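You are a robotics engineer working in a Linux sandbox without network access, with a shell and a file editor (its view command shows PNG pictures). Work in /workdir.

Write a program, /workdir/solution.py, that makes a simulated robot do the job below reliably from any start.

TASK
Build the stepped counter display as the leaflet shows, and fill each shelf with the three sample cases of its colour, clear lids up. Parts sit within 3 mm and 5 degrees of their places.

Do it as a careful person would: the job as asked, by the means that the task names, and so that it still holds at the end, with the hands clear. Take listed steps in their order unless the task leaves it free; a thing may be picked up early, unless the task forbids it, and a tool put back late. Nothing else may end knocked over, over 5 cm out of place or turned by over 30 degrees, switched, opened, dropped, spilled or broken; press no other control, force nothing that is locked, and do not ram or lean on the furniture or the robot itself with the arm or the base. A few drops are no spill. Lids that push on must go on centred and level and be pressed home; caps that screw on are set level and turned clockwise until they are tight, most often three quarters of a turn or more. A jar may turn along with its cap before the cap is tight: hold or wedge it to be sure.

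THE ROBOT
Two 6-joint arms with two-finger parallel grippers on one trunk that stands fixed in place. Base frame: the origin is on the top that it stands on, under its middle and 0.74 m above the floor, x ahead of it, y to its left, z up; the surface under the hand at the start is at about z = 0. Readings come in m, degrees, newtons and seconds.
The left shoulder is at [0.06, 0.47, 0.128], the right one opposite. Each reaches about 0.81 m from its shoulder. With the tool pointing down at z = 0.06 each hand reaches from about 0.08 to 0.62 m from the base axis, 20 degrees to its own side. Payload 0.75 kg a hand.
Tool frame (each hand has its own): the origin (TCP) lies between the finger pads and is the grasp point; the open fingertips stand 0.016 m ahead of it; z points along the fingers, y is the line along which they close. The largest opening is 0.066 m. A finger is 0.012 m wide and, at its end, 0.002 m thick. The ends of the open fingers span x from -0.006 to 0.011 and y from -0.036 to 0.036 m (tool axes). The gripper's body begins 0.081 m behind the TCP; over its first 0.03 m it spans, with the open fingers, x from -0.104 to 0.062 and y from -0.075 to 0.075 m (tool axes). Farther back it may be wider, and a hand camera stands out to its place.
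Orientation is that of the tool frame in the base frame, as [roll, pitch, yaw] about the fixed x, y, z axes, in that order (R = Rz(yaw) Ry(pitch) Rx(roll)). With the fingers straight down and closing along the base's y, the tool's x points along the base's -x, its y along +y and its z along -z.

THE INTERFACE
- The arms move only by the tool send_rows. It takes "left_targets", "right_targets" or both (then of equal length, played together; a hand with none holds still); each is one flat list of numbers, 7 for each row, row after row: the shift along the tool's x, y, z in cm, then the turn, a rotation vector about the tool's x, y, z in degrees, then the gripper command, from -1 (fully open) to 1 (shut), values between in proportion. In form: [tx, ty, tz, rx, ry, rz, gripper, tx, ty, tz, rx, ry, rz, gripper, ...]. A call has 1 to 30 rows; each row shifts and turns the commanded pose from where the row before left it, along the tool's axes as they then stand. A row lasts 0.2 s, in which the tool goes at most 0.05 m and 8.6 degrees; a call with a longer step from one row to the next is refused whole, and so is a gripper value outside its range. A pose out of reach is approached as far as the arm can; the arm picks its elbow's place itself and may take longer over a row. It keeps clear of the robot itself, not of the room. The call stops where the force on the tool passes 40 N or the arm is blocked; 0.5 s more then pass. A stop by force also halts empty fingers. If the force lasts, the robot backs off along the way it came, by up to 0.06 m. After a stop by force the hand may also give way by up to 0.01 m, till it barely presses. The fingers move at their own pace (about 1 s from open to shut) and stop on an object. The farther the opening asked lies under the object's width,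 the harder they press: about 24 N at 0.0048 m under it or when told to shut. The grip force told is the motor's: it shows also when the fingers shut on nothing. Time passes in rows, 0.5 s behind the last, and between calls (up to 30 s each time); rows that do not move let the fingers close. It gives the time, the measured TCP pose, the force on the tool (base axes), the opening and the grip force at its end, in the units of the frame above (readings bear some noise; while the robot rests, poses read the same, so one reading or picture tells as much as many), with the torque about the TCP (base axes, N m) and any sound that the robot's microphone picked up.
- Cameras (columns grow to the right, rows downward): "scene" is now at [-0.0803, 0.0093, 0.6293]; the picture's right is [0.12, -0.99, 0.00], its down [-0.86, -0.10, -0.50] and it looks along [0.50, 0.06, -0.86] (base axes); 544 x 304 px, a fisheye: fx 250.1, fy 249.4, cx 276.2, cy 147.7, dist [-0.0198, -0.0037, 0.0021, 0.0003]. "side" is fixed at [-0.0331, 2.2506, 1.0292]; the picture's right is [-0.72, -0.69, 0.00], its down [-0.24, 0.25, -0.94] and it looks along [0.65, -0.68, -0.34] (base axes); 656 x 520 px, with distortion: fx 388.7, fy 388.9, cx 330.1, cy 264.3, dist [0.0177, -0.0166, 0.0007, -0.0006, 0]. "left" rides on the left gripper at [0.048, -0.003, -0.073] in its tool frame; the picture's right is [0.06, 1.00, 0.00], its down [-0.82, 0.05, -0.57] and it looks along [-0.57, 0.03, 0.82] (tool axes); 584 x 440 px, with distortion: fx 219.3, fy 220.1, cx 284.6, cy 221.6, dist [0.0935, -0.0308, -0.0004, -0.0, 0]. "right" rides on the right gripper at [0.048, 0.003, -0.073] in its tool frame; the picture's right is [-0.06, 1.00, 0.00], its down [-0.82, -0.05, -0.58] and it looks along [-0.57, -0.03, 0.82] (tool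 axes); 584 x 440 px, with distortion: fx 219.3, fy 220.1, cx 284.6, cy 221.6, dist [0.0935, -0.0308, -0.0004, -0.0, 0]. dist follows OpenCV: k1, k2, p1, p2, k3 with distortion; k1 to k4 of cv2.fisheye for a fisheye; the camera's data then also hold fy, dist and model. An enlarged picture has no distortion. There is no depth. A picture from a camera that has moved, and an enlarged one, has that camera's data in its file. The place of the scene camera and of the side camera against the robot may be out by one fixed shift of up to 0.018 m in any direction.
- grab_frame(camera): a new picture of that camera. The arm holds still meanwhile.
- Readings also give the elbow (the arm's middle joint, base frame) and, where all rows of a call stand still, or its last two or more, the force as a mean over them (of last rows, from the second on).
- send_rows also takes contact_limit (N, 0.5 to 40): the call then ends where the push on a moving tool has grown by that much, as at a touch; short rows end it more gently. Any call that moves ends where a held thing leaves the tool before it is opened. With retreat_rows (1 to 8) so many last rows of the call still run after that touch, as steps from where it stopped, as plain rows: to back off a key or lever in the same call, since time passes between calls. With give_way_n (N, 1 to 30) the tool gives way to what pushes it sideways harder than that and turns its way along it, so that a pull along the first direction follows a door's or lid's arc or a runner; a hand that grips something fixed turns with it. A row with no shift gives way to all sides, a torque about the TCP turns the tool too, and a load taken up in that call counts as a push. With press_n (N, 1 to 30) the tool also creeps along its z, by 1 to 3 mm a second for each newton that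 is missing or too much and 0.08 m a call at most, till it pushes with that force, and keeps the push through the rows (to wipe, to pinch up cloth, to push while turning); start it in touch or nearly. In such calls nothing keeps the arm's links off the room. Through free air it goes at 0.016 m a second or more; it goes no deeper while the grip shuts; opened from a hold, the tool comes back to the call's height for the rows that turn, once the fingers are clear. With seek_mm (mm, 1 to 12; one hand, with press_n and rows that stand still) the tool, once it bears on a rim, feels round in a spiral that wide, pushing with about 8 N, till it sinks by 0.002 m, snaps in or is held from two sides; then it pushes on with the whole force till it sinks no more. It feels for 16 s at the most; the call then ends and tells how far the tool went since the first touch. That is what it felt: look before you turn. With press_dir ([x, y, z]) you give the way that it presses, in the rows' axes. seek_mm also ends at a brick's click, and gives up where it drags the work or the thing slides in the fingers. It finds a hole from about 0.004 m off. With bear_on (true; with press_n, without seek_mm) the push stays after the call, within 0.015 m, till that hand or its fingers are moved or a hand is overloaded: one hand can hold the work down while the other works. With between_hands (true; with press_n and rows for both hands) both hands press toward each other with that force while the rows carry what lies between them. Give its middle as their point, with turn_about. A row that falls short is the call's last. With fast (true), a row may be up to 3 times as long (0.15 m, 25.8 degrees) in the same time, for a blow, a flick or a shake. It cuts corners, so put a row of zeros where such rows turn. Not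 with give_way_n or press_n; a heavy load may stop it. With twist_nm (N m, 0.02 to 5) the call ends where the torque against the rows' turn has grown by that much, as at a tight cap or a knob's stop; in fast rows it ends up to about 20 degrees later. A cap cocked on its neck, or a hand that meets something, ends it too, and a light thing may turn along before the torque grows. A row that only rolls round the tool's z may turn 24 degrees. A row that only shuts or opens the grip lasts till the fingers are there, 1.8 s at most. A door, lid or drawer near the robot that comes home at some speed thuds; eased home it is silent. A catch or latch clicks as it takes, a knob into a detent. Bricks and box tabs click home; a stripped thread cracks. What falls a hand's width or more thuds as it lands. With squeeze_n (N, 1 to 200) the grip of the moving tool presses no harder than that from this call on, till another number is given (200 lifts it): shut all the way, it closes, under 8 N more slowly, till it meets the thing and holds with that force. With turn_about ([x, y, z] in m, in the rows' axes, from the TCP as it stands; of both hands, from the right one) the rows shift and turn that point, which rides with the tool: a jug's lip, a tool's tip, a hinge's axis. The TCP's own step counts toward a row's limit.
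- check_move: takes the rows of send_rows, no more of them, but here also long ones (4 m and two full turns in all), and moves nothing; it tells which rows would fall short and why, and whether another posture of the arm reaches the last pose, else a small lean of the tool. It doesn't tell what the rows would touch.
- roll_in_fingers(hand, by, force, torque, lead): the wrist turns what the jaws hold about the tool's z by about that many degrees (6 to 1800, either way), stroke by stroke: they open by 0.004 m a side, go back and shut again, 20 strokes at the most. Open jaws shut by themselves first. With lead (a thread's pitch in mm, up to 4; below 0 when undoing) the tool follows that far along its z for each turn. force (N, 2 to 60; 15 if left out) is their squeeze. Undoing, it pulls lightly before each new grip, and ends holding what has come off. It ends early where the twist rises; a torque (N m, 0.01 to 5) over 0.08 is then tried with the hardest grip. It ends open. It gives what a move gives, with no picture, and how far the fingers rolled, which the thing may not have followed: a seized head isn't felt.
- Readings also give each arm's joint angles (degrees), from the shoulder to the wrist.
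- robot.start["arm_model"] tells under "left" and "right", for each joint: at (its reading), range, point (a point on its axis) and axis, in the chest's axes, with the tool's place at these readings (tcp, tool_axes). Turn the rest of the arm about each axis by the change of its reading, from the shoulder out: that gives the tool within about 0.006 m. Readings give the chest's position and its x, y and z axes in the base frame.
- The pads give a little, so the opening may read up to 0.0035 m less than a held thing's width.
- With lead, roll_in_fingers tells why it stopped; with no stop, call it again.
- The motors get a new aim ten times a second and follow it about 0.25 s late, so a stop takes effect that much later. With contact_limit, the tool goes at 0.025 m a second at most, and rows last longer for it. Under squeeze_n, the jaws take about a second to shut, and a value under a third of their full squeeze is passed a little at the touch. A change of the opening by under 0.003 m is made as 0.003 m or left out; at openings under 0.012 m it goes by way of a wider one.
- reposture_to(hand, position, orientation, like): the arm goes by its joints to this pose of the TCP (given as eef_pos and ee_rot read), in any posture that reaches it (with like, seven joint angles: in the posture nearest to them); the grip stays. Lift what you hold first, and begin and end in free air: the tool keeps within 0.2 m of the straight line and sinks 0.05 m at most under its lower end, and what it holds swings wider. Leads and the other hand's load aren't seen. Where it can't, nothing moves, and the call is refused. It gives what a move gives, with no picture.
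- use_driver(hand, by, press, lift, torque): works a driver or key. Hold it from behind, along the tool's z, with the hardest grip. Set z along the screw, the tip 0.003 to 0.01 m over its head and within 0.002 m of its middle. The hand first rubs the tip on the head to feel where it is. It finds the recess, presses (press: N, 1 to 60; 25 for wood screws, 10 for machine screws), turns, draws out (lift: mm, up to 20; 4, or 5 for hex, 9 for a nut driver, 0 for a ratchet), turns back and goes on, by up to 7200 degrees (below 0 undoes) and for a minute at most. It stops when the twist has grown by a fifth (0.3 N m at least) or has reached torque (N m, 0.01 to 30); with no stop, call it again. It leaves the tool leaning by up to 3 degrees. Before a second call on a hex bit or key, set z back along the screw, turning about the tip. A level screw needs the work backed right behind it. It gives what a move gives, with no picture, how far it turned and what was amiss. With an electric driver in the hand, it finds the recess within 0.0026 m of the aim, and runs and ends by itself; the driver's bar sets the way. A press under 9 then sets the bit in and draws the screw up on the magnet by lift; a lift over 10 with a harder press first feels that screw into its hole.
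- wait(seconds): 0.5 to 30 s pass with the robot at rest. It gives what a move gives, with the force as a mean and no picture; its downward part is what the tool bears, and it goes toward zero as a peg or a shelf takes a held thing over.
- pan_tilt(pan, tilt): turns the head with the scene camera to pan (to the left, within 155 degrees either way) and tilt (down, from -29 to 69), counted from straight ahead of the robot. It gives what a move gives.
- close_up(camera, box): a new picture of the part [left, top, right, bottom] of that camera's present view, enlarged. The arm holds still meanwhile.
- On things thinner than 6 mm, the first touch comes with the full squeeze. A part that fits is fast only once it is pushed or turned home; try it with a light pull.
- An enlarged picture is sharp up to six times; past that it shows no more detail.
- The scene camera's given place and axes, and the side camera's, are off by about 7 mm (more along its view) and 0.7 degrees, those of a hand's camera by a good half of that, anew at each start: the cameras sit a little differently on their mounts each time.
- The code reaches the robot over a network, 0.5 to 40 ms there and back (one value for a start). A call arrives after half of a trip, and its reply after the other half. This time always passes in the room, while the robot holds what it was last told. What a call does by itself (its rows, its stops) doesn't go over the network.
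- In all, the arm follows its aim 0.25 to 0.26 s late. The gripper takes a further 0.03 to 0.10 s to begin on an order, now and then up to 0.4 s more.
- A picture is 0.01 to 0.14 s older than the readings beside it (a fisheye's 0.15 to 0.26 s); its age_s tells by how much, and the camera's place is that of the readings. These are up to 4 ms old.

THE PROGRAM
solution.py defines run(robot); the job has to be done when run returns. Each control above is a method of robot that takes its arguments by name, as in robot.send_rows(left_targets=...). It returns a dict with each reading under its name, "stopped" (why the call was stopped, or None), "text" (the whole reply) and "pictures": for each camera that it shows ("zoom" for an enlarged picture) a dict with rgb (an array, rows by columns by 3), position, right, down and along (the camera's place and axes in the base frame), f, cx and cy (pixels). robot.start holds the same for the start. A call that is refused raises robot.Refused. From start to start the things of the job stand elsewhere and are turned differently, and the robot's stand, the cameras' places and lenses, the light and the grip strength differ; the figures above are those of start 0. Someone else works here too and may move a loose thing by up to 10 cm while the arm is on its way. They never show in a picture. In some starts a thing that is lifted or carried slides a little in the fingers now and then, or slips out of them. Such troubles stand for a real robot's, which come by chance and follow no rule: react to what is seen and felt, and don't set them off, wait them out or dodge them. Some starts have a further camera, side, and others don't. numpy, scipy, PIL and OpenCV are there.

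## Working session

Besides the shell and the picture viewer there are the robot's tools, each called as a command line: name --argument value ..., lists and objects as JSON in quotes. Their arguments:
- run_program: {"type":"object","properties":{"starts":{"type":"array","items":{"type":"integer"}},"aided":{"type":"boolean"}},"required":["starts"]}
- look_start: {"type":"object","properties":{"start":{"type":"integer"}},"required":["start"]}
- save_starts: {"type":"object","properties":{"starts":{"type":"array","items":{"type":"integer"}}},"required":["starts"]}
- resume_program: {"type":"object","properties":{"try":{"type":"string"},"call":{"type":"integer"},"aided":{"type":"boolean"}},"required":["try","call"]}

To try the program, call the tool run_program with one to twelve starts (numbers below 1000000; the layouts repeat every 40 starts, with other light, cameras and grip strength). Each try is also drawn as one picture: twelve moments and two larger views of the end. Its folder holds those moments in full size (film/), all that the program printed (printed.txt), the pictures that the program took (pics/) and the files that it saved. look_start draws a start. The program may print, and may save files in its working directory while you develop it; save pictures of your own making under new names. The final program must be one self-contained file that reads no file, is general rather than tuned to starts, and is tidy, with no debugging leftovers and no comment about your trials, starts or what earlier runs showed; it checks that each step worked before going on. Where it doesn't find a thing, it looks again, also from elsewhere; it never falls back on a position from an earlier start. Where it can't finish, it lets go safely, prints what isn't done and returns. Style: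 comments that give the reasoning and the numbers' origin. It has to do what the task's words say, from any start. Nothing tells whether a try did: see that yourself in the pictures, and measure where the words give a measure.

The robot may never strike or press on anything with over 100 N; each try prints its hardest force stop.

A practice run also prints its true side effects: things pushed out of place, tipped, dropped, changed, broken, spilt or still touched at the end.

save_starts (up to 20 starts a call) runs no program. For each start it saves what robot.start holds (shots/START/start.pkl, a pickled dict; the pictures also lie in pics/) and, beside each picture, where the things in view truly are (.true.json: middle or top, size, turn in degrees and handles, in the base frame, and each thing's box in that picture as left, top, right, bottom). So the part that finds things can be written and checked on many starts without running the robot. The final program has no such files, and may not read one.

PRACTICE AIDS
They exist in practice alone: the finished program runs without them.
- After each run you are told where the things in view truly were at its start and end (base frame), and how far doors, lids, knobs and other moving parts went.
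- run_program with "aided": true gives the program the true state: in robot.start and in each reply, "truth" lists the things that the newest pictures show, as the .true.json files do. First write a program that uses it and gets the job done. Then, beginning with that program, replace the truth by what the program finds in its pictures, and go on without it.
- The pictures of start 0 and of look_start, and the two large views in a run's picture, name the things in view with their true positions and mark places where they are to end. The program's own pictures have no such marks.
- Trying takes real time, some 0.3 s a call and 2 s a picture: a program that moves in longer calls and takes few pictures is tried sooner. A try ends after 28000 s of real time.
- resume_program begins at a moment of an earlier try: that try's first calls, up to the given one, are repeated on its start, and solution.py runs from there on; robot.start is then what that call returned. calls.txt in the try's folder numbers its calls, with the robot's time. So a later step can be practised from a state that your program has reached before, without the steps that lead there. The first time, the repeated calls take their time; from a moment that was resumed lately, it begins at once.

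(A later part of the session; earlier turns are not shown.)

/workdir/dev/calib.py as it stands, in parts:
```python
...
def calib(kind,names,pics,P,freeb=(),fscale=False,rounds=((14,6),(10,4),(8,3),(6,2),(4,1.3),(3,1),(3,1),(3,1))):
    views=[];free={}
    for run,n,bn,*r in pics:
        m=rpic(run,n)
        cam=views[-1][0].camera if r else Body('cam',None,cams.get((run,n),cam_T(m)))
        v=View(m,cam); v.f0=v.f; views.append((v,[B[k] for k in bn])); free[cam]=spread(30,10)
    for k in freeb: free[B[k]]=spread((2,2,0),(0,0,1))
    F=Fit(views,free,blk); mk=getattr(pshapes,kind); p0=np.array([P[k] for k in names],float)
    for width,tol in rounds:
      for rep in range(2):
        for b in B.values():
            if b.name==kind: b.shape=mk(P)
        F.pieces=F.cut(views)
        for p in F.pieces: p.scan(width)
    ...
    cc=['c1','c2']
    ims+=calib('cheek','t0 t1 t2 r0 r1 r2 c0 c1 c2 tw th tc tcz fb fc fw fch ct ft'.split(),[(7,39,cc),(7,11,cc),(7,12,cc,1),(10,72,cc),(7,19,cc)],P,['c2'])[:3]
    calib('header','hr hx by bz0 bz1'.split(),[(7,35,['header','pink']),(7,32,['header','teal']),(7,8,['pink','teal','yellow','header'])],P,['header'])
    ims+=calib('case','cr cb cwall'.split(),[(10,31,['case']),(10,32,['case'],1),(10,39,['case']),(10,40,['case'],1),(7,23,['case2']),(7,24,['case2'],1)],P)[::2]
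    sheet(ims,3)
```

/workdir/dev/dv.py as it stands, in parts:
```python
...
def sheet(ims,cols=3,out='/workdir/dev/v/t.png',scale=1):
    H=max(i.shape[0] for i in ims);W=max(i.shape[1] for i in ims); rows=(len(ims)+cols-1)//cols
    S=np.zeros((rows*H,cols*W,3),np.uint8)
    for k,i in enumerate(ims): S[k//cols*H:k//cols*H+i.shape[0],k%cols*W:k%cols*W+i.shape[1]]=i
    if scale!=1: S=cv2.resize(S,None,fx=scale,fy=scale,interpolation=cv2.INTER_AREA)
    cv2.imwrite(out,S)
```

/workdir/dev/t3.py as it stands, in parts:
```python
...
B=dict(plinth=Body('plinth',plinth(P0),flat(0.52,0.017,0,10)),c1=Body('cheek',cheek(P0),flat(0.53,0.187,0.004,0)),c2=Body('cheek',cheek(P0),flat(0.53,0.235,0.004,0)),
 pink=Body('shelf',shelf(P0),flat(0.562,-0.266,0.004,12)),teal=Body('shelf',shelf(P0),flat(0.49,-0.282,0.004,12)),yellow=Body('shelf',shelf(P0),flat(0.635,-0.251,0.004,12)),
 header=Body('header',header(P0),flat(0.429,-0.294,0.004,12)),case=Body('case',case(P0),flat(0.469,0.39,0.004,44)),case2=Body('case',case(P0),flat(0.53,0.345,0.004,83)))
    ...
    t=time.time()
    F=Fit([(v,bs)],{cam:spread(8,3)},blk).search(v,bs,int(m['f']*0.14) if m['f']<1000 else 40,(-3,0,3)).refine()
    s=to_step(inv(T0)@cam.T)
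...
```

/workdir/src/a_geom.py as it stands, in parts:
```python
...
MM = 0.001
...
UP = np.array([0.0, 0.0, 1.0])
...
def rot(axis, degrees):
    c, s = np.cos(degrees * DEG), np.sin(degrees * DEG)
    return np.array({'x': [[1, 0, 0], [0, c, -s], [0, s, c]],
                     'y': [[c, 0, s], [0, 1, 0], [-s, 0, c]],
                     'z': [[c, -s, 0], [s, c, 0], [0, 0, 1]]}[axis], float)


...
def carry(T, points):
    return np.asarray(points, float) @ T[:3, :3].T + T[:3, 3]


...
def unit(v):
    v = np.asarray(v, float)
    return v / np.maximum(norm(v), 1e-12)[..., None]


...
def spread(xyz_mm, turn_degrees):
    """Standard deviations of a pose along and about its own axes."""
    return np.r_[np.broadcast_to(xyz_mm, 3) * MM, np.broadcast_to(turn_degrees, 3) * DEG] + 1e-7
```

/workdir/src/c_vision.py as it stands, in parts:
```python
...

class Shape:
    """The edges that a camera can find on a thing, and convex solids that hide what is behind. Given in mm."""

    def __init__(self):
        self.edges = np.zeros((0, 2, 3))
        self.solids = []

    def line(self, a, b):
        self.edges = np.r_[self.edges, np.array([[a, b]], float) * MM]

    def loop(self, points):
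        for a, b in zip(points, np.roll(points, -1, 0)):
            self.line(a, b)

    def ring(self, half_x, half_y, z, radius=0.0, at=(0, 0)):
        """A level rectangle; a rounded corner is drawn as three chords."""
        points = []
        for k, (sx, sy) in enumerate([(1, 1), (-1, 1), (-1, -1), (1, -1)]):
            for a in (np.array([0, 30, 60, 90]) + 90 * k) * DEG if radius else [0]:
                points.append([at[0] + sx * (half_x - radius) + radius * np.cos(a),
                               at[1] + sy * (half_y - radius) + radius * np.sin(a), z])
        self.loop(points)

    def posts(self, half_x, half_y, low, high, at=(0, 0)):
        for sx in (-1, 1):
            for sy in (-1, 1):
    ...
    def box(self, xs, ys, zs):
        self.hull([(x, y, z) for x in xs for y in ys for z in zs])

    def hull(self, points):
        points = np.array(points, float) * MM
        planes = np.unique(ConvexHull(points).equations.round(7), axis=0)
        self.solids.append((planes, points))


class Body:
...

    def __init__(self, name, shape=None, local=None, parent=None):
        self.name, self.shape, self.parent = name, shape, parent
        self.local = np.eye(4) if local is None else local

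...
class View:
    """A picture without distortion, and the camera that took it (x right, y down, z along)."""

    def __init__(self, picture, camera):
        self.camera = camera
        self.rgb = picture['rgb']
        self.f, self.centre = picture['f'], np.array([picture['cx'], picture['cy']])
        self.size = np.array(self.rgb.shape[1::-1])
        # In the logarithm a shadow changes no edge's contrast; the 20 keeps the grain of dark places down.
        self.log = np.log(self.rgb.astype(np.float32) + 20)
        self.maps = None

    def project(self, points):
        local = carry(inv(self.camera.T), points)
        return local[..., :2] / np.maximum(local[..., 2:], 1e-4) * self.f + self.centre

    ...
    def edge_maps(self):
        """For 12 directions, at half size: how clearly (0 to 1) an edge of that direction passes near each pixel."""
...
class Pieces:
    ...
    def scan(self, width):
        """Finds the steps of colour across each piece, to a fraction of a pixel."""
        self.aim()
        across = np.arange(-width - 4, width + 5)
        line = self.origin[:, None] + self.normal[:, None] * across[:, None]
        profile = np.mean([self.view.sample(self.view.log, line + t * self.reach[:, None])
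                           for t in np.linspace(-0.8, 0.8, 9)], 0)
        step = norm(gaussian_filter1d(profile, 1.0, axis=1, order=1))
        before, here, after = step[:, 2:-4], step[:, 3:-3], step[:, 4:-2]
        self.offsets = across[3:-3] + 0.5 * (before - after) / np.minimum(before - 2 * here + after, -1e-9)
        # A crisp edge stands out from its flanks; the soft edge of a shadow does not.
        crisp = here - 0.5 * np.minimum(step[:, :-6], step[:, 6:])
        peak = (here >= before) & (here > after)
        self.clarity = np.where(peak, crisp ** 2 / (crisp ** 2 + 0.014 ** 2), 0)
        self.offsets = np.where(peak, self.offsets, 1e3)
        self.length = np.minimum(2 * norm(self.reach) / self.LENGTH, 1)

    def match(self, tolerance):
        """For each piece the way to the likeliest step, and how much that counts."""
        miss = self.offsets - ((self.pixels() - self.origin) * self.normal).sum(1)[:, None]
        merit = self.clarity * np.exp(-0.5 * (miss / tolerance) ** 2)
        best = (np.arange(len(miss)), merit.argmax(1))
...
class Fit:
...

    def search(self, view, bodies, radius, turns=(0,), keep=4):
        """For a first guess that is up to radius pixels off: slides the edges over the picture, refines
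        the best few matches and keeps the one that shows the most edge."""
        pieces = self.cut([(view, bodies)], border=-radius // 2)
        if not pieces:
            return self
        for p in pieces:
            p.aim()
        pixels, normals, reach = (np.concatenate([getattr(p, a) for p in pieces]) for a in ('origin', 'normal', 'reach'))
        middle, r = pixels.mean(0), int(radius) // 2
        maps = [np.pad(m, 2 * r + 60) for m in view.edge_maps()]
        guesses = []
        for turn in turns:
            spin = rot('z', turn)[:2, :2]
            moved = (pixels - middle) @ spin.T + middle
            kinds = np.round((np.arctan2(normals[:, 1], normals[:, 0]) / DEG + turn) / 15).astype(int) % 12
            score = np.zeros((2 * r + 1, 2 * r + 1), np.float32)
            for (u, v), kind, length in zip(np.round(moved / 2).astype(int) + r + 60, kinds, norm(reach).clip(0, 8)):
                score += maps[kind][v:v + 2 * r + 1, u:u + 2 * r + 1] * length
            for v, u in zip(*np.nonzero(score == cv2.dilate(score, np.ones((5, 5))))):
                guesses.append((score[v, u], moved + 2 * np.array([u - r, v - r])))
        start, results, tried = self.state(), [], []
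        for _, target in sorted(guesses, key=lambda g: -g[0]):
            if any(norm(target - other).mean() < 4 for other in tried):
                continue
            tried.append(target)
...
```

View /workdir/dev/v/t.png

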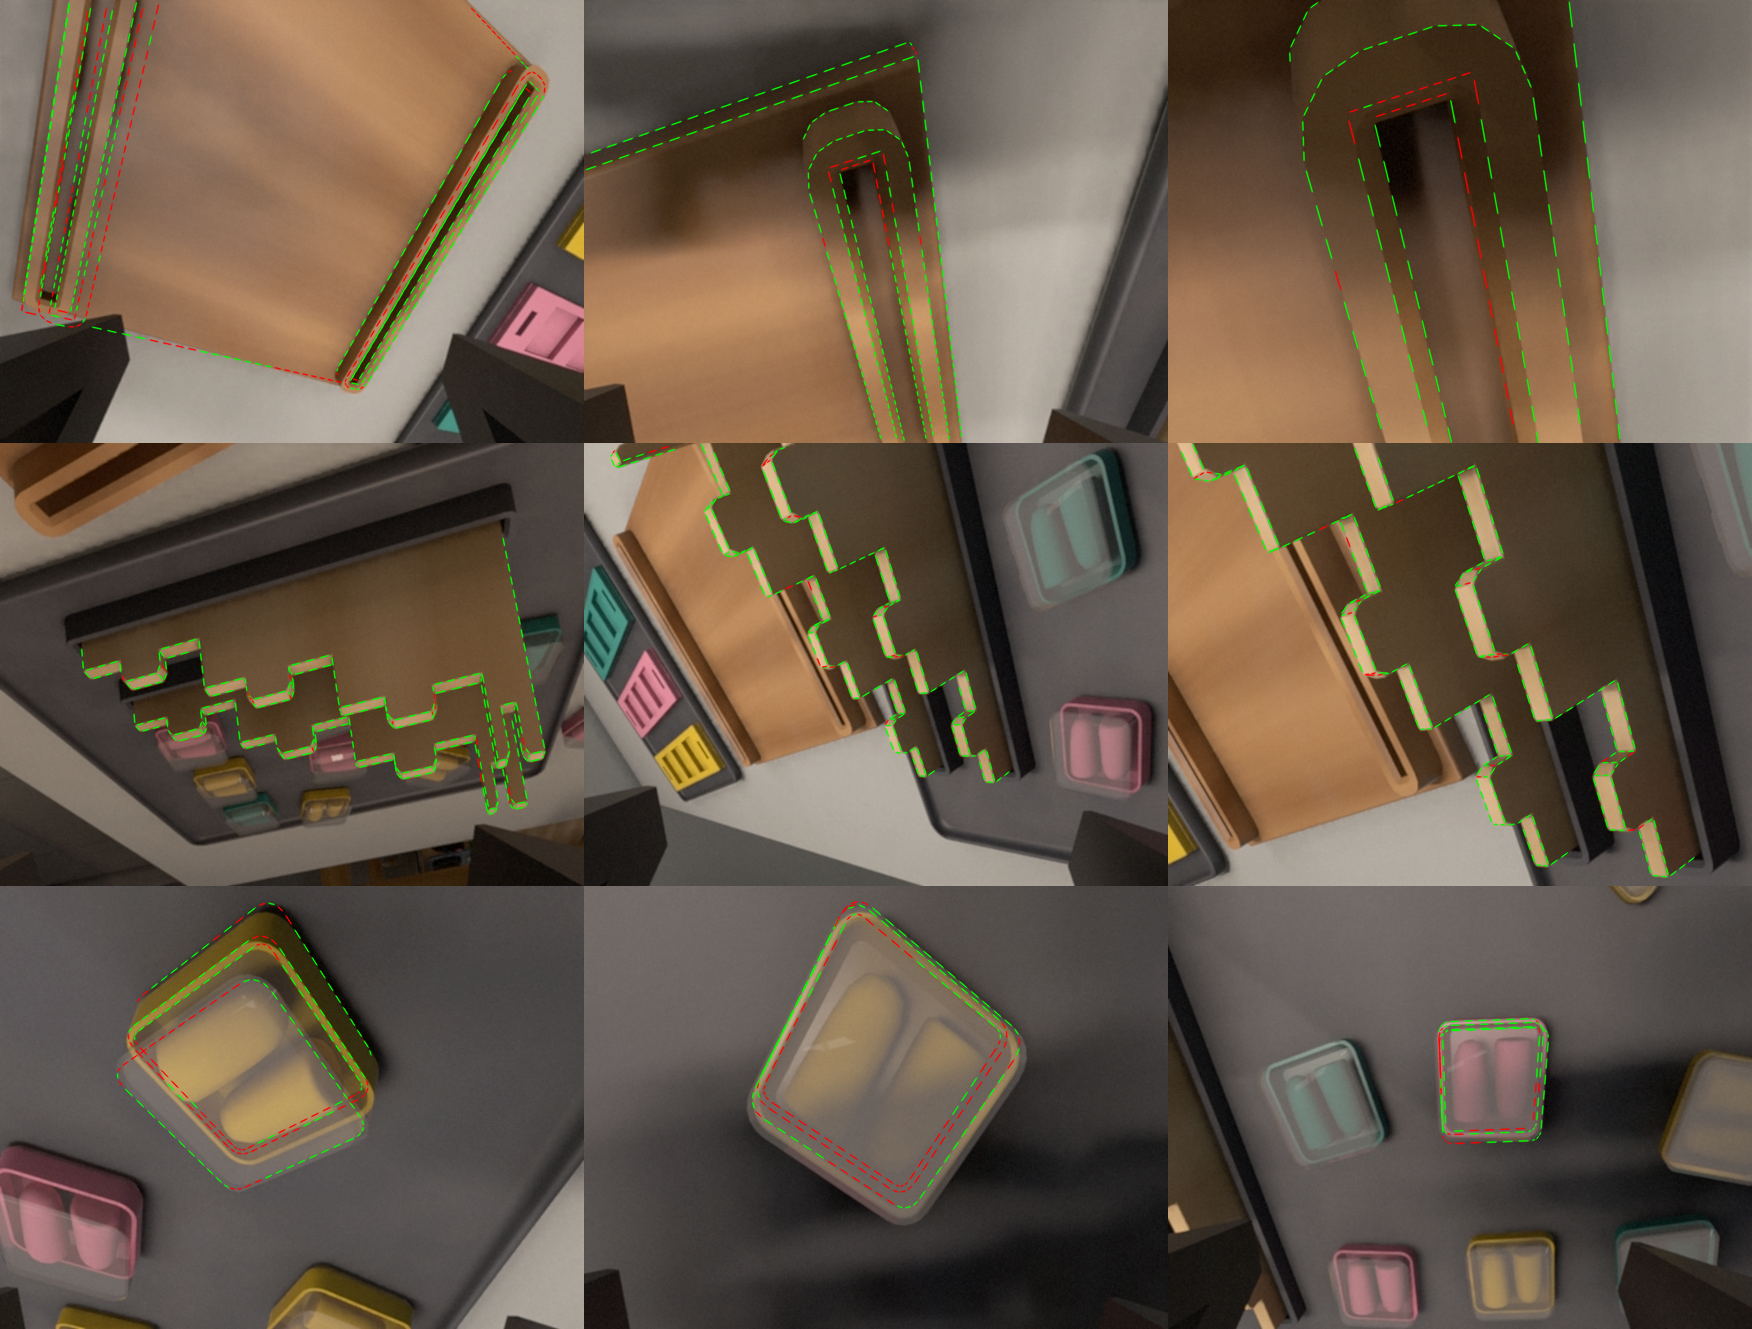

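```bash
cd /workdir/src; python3 - <<'E'
s=open('c_vision.py').read()
s=s.replace('''    """The edges that a camera can find on a thing, and convex solids that hide what is behind. Given in mm."""

    def __init__(self):
        self.edges = np.zeros((0, 2, 3))
        self.solids = []

    def line(self, a, b):
        self.edges = np.r_[self.edges, np.array([[a, b]], float) * MM]

    def loop(self, points):
        for a, b in zip(points, np.roll(points, -1, 0)):
            self.line(a, b)

    def ring(self, half_x, half_y, z, radius=0.0, at=(0, 0)):
        """A level rectangle; a rounded corner is drawn as three chords."""
''','''    """The edges that a camera can find on a thing, and convex solids that hide what is behind. Given in mm.

    An edge may name the side on which the thing's colour shows stronger (a lit top face against a side
    face or the background). That tells apart edges which run close together.
    """

    def __init__(self):
        self.edges, self.rich_side = np.zeros((0, 2, 3)), np.zeros((0, 3))
        self.solids = []

    def line(self, a, b, rich=(0, 0, 0)):
        self.edges = np.r_[self.edges, np.array([[a, b]], float) * MM]
        self.rich_side = np.r_[self.rich_side, [unit(rich)]]

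    def ring(self, half_x, half_y, z, rich=None, radius=0.0, at=(0, 0)):
        """A level rectangle; a rounded corner is drawn as three chords. rich: 'in', 'out' or 'up'."""
''')
s=s.replace('''        self.loop(points)

    def posts''','''        for a, b in zip(np.array(points), np.roll(points, -1, 0)):
            inward = np.cross(UP, b - a)
            self.line(a, b, {'in': inward, 'out': -inward, 'up': UP, None: 0 * UP}[rich])

    def posts''')
s=s.replace('''    def __init__(self, name, shape=None, local=None, parent=None):
        self.name, self.shape, self.parent = name, shape, parent
''','''    def __init__(self, name, shape=None, local=None, parent=None, colour=None):
        self.name, self.shape, self.parent, self.colour = name, shape, parent, colour
''')
s=s.replace('''    def __init__(self, picture, camera):
        self.camera = camera
        self.rgb = picture['rgb']
''','''    def __init__(self, picture, camera, white=(1, 1, 1)):
        self.camera = camera
        self.rgb = (picture['rgb'] / np.asarray(white)).astype(np.float32)
''')
s=s.replace("np.log(self.rgb.astype(np.float32) + 20)","np.log(self.rgb + 20)")
s=s.replace('''        self.offsets = np.where(peak, self.offsets, 1e3)
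''','''        self.offsets = np.where(peak, self.offsets, 1e3)
        if self.body.colour:
            rich = self.body.shape.rich_side[self.edge] * MM
            side = ((self.view.project(carry(self.body.T, self.points + rich)) - self.origin) * self.normal).sum(1)
            rise = gaussian_filter1d(np.exp(profile) @ TINT[self.body.colour], 1.0, axis=1, order=1)[:, 3:-3]
            self.clarity[rise * side[:, None] < -1e-3] *= 0.15
''')
s=s.replace('''class Shape:''','''# Weights on red, green and blue that sum to zero: grey gives 0, the named colour a large value.
TINT = {'wood': np.array([1, 0, -1]), 'pink': np.array([1, -1, 0]),
        'teal': np.array([-1, 0.7, 0.3]), 'yellow': np.array([0.5, 0.5, -1])}


class Shape:''',1)
s=s.replace("def search(self, view, bodies, radius, turns=(0,), keep=4):","def search(self, view, bodies, radius, turns=(0,), scales=(1,), keep=4):")
s=s.replace('''        for turn in turns:
            spin = rot('z', turn)[:2, :2]
            moved = (pixels - middle) @ spin.T + middle
''','''        for turn, scale in product(turns, scales):
            moved = (pixels - middle) @ rot('z', turn)[:2, :2].T * scale + middle
''')
s=s.replace("maps = [np.pad(m, 2 * r + 60) for m in view.edge_maps()]","maps = [np.pad(m, 2 * r + 80) for m in view.edge_maps()]").replace("astype(int) + r + 60","astype(int) + r + 80")
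open('c_vision.py','w').write(s)
s=open('a_geom.py').read(); open('a_geom.py','w').write('from itertools import product\n\n'+s)
E
cat > ../dev/pshapes.py <<'E'
import sys; sys.path.insert(0,'/workdir/src')
from c_vision import *
P0=dict(base=8,gy=88,rx=92.3,ry=9.4,rr=6.5,gx=86.4,gw=3.3,fun=2,funz=18.4,top=20.8,px=96,py=103,
 sx=24,sy=100,sh=9.5,slx=9.5,sly=3.5,slc=88,pk=18.15,pky=18.15,pkc=54,pkz=4,
 t0=24,t1=46,t2=68,r0=34,r1=-18,r2=-70,c0=60,c1=8,c2=-44,tw=9,th=10,tc=1.7,tcz=3.7,ft=102,fb=82,fc=-77.3,fw=2.5,fch=1.2,cl=86,ct=3,
 ch=17.5,cr=5,cb=8,cwall=1.2,ctop=18,lh=17.3,chb=17.5,
 hy=100,hz=75,hr=7,hx=2,by=90,bz0=22,bz1=70.6)
def plinth(p):
    s=Shape(); p=type('P',(),p)
    s.ring(p.px,p.py,0); s.ring(p.px,p.py,p.base,'in'); s.posts(p.px,p.py,0,p.base); s.box((-p.px,p.px),(-p.py,p.py),(0,p.base))
    for y in (-p.gy,p.gy):
        s.ring(p.rx,p.ry,p.base,'out',p.rr,(0,y)); s.ring(p.rx,p.ry,p.top,'in',p.rr,(0,y))
        s.ring(p.gx+p.fun,p.gw+p.fun,p.top,None,0,(0,y)); s.ring(p.gx,p.gw,p.funz,'out',0,(0,y))
        for k in (-1,1):
            s.hull([(x,y+k*w,z) for x in (-88,88) for w,z in [(p.gw,p.base),(p.gw,p.funz),(p.gw+p.fun,p.top),(p.ry,p.top),(p.ry,p.base)]])
            s.hull([(k*x,y+w*m,z) for m in (-1,1) for x,w in [(p.gx+p.fun,p.ry-0.6),(p.rx,p.ry-p.rr+1)] for z in (p.base,p.top)])
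    return s
def shelf(p):
    s=Shape(); p=type('P',(),p)
    s.ring(p.sx,p.sy,0,'up'); s.ring(p.sx,p.sy,p.sh,'in'); s.posts(p.sx,p.sy,0,p.sh)
    for y in (-p.slc,p.slc): s.ring(p.slx,p.sly,p.sh,'out',0,(0,y))
    for y in (-p.pkc,0,p.pkc): s.ring(p.pk,p.pky,p.sh,'out',0,(0,y)); s.ring(p.pk,p.pky,p.pkz,'in',0,(0,y))
    s.box((-p.sx,p.sx),(-p.sy,p.sy),(0,p.pkz))
    for k in (-1,1):
        s.box((k*p.pk,k*p.sx),(-p.sy,p.sy),(0,p.sh))
        s.box((-p.sx,p.sx),(k*p.pky,k*(p.pkc-p.pky)),(0,p.sh)); s.box((-p.sx,p.sx),(k*(p.pkc+p.pky),k*p.sy),(0,p.sh))
    return s
def cheek(p):
    s=Shape(); p=type('P',(),p)
    o=[(-p.cl,0),(p.cl,0)]
    for front,back,c,t in [(p.cl,p.r0,p.c0,p.t0),(p.r0,p.r1,p.c1,p.t1),(p.r1,p.r2,p.c2,p.t2)]:
        tab=[(c+p.tw,t),(c+p.tw,t+p.th-p.tcz),(c+p.tw-p.tc,t+p.th),(c-p.tw+p.tc,t+p.th),(c-p.tw,t+p.th-p.tcz),(c-p.tw,t)]
        o+=[(front,t)]+tab+[(back,t)]
        s.box((-p.cl,front),(-p.ct,p.ct),(0,t)); s.hull([(x,y,z) for x,z in tab for y in (-p.ct,p.ct)])
    a=[(p.r2,p.ft),(p.fc+p.fw+p.fch,p.ft),(p.fc+p.fw,p.ft-3),(p.fc+p.fw,p.fb)]
    b=[(p.fc-p.fw,p.fb),(p.fc-p.fw,p.ft-3),(p.fc-p.fw-p.fch,p.ft),(-p.cl,p.ft)]
    o+=a+b
    s.box((-p.cl,p.r2),(-p.ct,p.ct),(0,p.fb))
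    for q in (a+[(p.r2,p.fb)],b+[(-p.cl,p.fb)]): s.hull([(x,y,z) for x,z in q for y in (-p.ct,p.ct)])
    for (x,z),(x2,z2) in zip(o,o[1:]+o[:1]):
        for y in (-p.ct,p.ct): s.line((x,y,z),(x2,y,z2),(0,-y,0) if z==z2 and z>0 else (0,0,0))
        s.line((x,-p.ct,z),(x,p.ct,z))
    return s
def case(p):
    s=Shape(); p=type('P',(),p)
    s.ring(p.chb,p.chb,0,'up',p.cr); s.ring(p.ch,p.ch,p.cb,'in',p.cr); s.ring(p.ch-p.cwall,p.ch-p.cwall,p.cb,'out',p.cr-p.cwall); s.ring(p.lh,p.lh,p.ctop,None,p.cr)
    c=p.ch-p.cr*0.8
    s.hull([(a*x,b*y,z) for a in (-1,1) for b in (-1,1) for x,y in ((p.ch,c),(c,p.ch)) for z in (0,p.cb)])
    return s
def header(p):
    s=Shape(); p=type('P',(),p)
    r=Shape(); r.ring(p.hy,p.hz/2,0,None,p.hr,(0,p.hz/2)); o=r.edges[:,0,:2]/MM
    for x in (-p.hx,p.hx):
        for q in (o,np.array([(-p.by,p.bz0),(p.by,p.bz0),(p.by,p.bz1),(-p.by,p.bz1)])):
            for a,b in zip(q,np.roll(q,-1,0)): s.line((x,*a),(x,*b))
    s.hull([(x,y,z) for y,z in o[[0,3,4,7,8,11,12,15]] for x in (-p.hx,p.hx)])
    return s
def holder(hx,hy,h):
    s=Shape(); s.box((-hx,hx),(-hy,hy),(0,h)); return s
E
cd ../dev; python3 - <<'E'
s=open('t3.py').read()
s=s.replace("H=[Body","for k,c in dict(plinth='wood',c1='wood',c2='wood',pink='pink',teal='teal',yellow='yellow',case='yellow',case2='pink').items(): B[k].colour=c\nH=[Body")
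s=s.replace("(-3,0,3))","(-4,-2,0,2,4),(0.92,0.96,1,1.04,1.08),6)").replace("spread(8,3)","spread(10,3)").replace("v=View(m,cam)","v=View(m,cam,(1.06,1,0.94))")
open('t3.py','w').write(s)
s=open('calib.py').read()
s=s.replace("'cr cb cwall'","'cr cb cwall lh ctop chb'").replace("View(m,cam)","View(m,cam,(1.06,1,0.94))").replace("fc fw fch ct ft'","fc fw fch ct'").replace("(10,72,cc),","(10,72,cc),(10,23,cc),(10,24,cc,1),").replace("sheet(ims,3)","sheet([ims[i] for i in (0,2,4,6,7,8)],3)")
open('calib.py','w').write(s)
E
python3 t3.py; python3 calib.py
```

```text
7 7 ['plinth'] 1012 q 0.74 [  5.42  -9.14 -14.81] [-0.14 -0.2   0.27] 0.4s
7 8 ['pink', 'teal', 'yellow', 'header'] 897 q 0.93 [  6.38  -7.1  -13.11] [-0.2  -0.07  0.1 ] 0.8s
7 16 ['plinth'] 442 q 0.77 [ 0.3 -0.1 -4.9] [-2.37  2.05 -0.88] 0.5s
10 7 ['plinth'] 571 q 0.72 [ 9.51  7.83 -0.04] [-1.37  4.13  0.35] 0.4s
10 15 ['plinth'] 404 q 0.80 [ 5.13  7.84 -2.45] [-2.34  1.66 -0.45] 0.5s
7 39 ['c1', 'c2'] 653 q 0.78 [-3.04  1.85 -0.66] [-1.43 -3.65  2.44] 0.6s
7 11 ['c1', 'c2'] 570 q 0.73 [6.9  3.97 0.54] [-3.46 -1.69  0.88] 0.5s
10 23 ['c1', 'c2'] 442 q 0.72 [11.82  1.84  5.99] [-2.88 -1.83  1.77] 0.5s
10 72 ['c1', 'c2'] 764 q 0.71 [-3.74  2.99 -1.59] [-1.15 -3.9   2.49] 0.6s
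10 48 ['pink', 'teal', 'yellow'] 338 q 0.74 [-3.5   3.08 -0.62] [-1.7  -1.81  4.39] 0.8s
10 49 ['pink'] 653 q 0.79 [-2.58  3.17 -0.  ] [-1.74 -1.38  4.49] 0.4s
10 56 ['pink'] 442 q 0.77 [-2.17  2.37 -0.39] [-1.93 -1.57  4.39] 0.4s
7 35 ['header', 'pink'] 442 q 0.87 [-0.96  2.09  1.69] [-2.52 -1.3   4.76] 0.4s
7 32 ['header', 'teal'] 404 q 0.84 [-3.09  1.14  2.09] [ 0.04 -1.74  3.47] 0.5s
10 31 ['case'] 654 q 0.56 [ 6.72 -1.48  5.13] [3.41 1.17 2.95] 0.3s
10 39 ['case'] 653 q 0.64 [ 5.65 -0.37 -7.75] [-0.44  0.66 -0.  ] 0.3s
7 23 ['case2'] 506 q 0.62 [ 6.35  0.56 -5.7 ] [-2.07  0.1  -0.63] 0.2s
7 19 ['c1', 'c2'] 652 q 0.76 [ 7.69  5.79 -1.08] [-2.4   0.83 -0.41] 0.6s
plinth base=7.25(0.21) gy=88.26(0.06) rx=93.01(0.09) ry=9.29(0.04) rr=6.74(0.15) gx=86.23(0.08) gw=3.23(0.02) fun=1.79(0.02) funz=17.63(0.28) top=19.48(0.29) f 0.9999999999256766 q 0.8232139249913601
shelf sx=24.01(0.03) sh=9.33(0.19) slx=9.52(0.03) sly=3.52(0.02) slc=87.97(0.03) pk=18.14(0.03) pky=18.07(0.02) pkc=54.04(0.03) pkz=3.91(0.20) f 0.9990273511501699 q 0.8302171097346217
shelf sx=24.01(0.03) sh=9.32(0.19) slx=9.52(0.03) sly=3.52(0.02) slc=87.97(0.03) pk=18.14(0.03) pky=18.07(0.02) pkc=54.03(0.03) pkz=3.90(0.20) f 1.0000000000205098 q 0.8302638274412785
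cheek t0=23.59(0.19) t1=45.72(0.15) t2=67.82(0.12) r0=33.90(0.10) r1=-18.11(0.07) r2=-70.32(0.06) c0=60.35(0.10) c1=8.21(0.08) c2=-44.01(0.06) tw=8.91(0.02) th=10.01(0.03) tc=1.72(0.05) tcz=3.07(0.09) fb=81.85(0.18) fc=-77.15(0.07) fw=2.64(0.05) fch=1.10(0.21) ct=3.20(0.02) f 0.9999999999162976 q 0.7558498192533329
header hr=7.47(0.42) hx=2.13(0.04) by=90.13(0.12) bz0=22.00(3.00) bz1=70.61(0.11) f 0.9999999999804714 q 0.9149187019126672
case cr=4.77(0.04) cb=7.46(0.11) cwall=1.12(0.01) lh=17.17(0.01) ctop=15.73(0.13) chb=17.38(0.04) f 0.9999999999005753 q 0.655547226091947
```

View /workdir/dev/v/t.png

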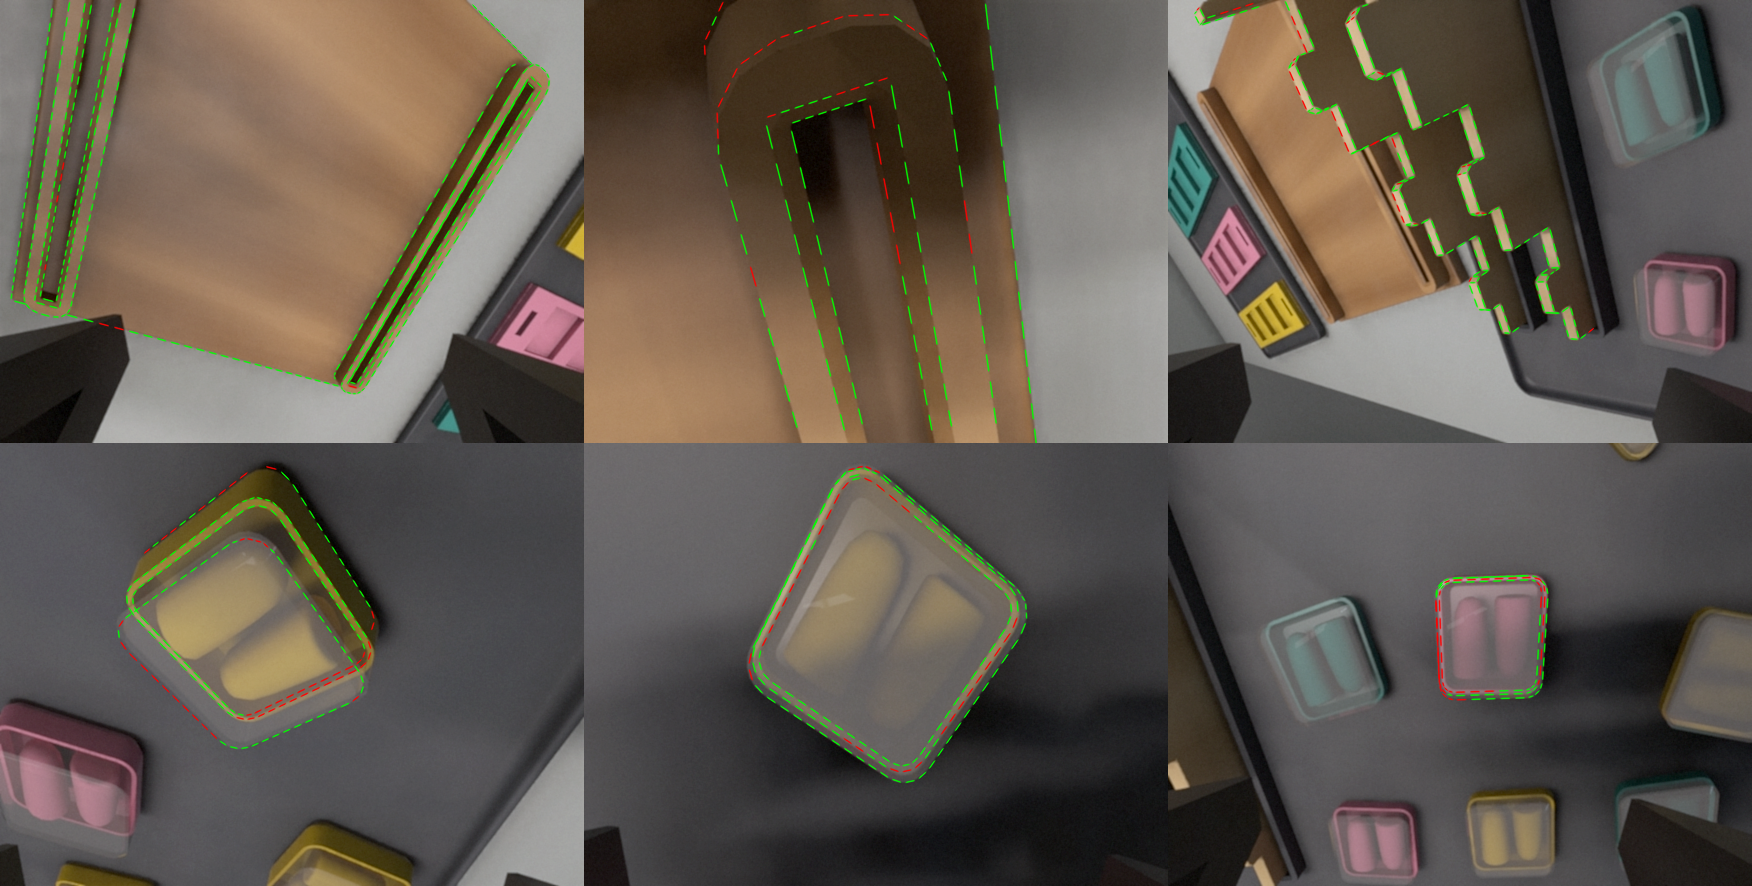

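```bash
cd /workdir; ls; ls src dev; wc -l src/* dev/*.py; cat src/a_geom.py
```

```text
dev
pics
runs
shots
solution.py
src
start0
dev:
__pycache__
calib.py
cams.pkl
dv.py
ex.py
kin.py
kin0.py
mosaic.py
pshapes.py
rect.py
sheet.py
sheet2.py
t1.py
t2.py
t3.py
tile.py
v

src:
a_geom.py
c_vision.py
   85 src/a_geom.py
  302 src/c_vision.py
   46 dev/calib.py
   22 dev/dv.py
   70 dev/ex.py
   34 dev/kin.py
   19 dev/kin0.py
   22 dev/mosaic.py
   59 dev/pshapes.py
   24 dev/rect.py
   21 dev/sheet.py
   11 dev/sheet2.py
   14 dev/t1.py
   10 dev/t2.py
   22 dev/t3.py
   16 dev/tile.py
  777 total
from itertools import product

import cv2
import numpy as np
from scipy.ndimage import gaussian_filter1d
from scipy.spatial import ConvexHull
from scipy.spatial.transform import Rotation

MM = 0.001
DEG = np.pi / 180
UP = np.array([0.0, 0.0, 1.0])


# ------------------------------------------------------------------ poses (4 x 4 matrices, metres)

def pose(at=(0, 0, 0), turn=None):
    T = np.eye(4)
    T[:3, 3] = at
    if turn is not None:
        T[:3, :3] = turn
    return T


def rot(axis, degrees):
    c, s = np.cos(degrees * DEG), np.sin(degrees * DEG)
    return np.array({'x': [[1, 0, 0], [0, c, -s], [0, s, c]],
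                     'y': [[c, 0, s], [0, 1, 0], [-s, 0, c]],
                     'z': [[c, -s, 0], [s, c, 0], [0, 0, 1]]}[axis], float)


def flat(x, y, z, yaw):
    """The pose of a thing that stands level."""
    return pose((x, y, z), rot('z', yaw))


def inv(T):
    return pose(-T[:3, :3].T @ T[:3, 3], T[:3, :3].T)


def carry(T, points):
    return np.asarray(points, float) @ T[:3, :3].T + T[:3, 3]


def from_step(step):
    return pose(step[:3], Rotation.from_rotvec(step[3:]).as_matrix())


def to_step(T):
    return np.r_[T[:3, 3], Rotation.from_matrix(T[:3, :3]).as_rotvec()]


def shifted(T, by):
    return pose(T[:3, 3] + by, T[:3, :3])


def yaw_of(T):
    return np.arctan2(T[1, 0], T[0, 0]) / DEG


def tilt_of(T):
    return np.arccos(np.clip(T[2, 2], -1, 1)) / DEG


def wrap(degrees, period=360):
    return (degrees + period / 2) % period - period / 2


def norm(v):
    return np.linalg.norm(v, axis=-1)


def unit(v):
    v = np.asarray(v, float)
    return v / np.maximum(norm(v), 1e-12)[..., None]


def gap(A, B):
    """Distance in mm and angle in degrees between two poses."""
    step = to_step(inv(A) @ B)
    return norm(step[:3]) / MM, norm(step[3:]) / DEG


def spread(xyz_mm, turn_degrees):
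    """Standard deviations of a pose along and about its own axes."""
    return np.r_[np.broadcast_to(xyz_mm, 3) * MM, np.broadcast_to(turn_degrees, 3) * DEG] + 1e-7
```

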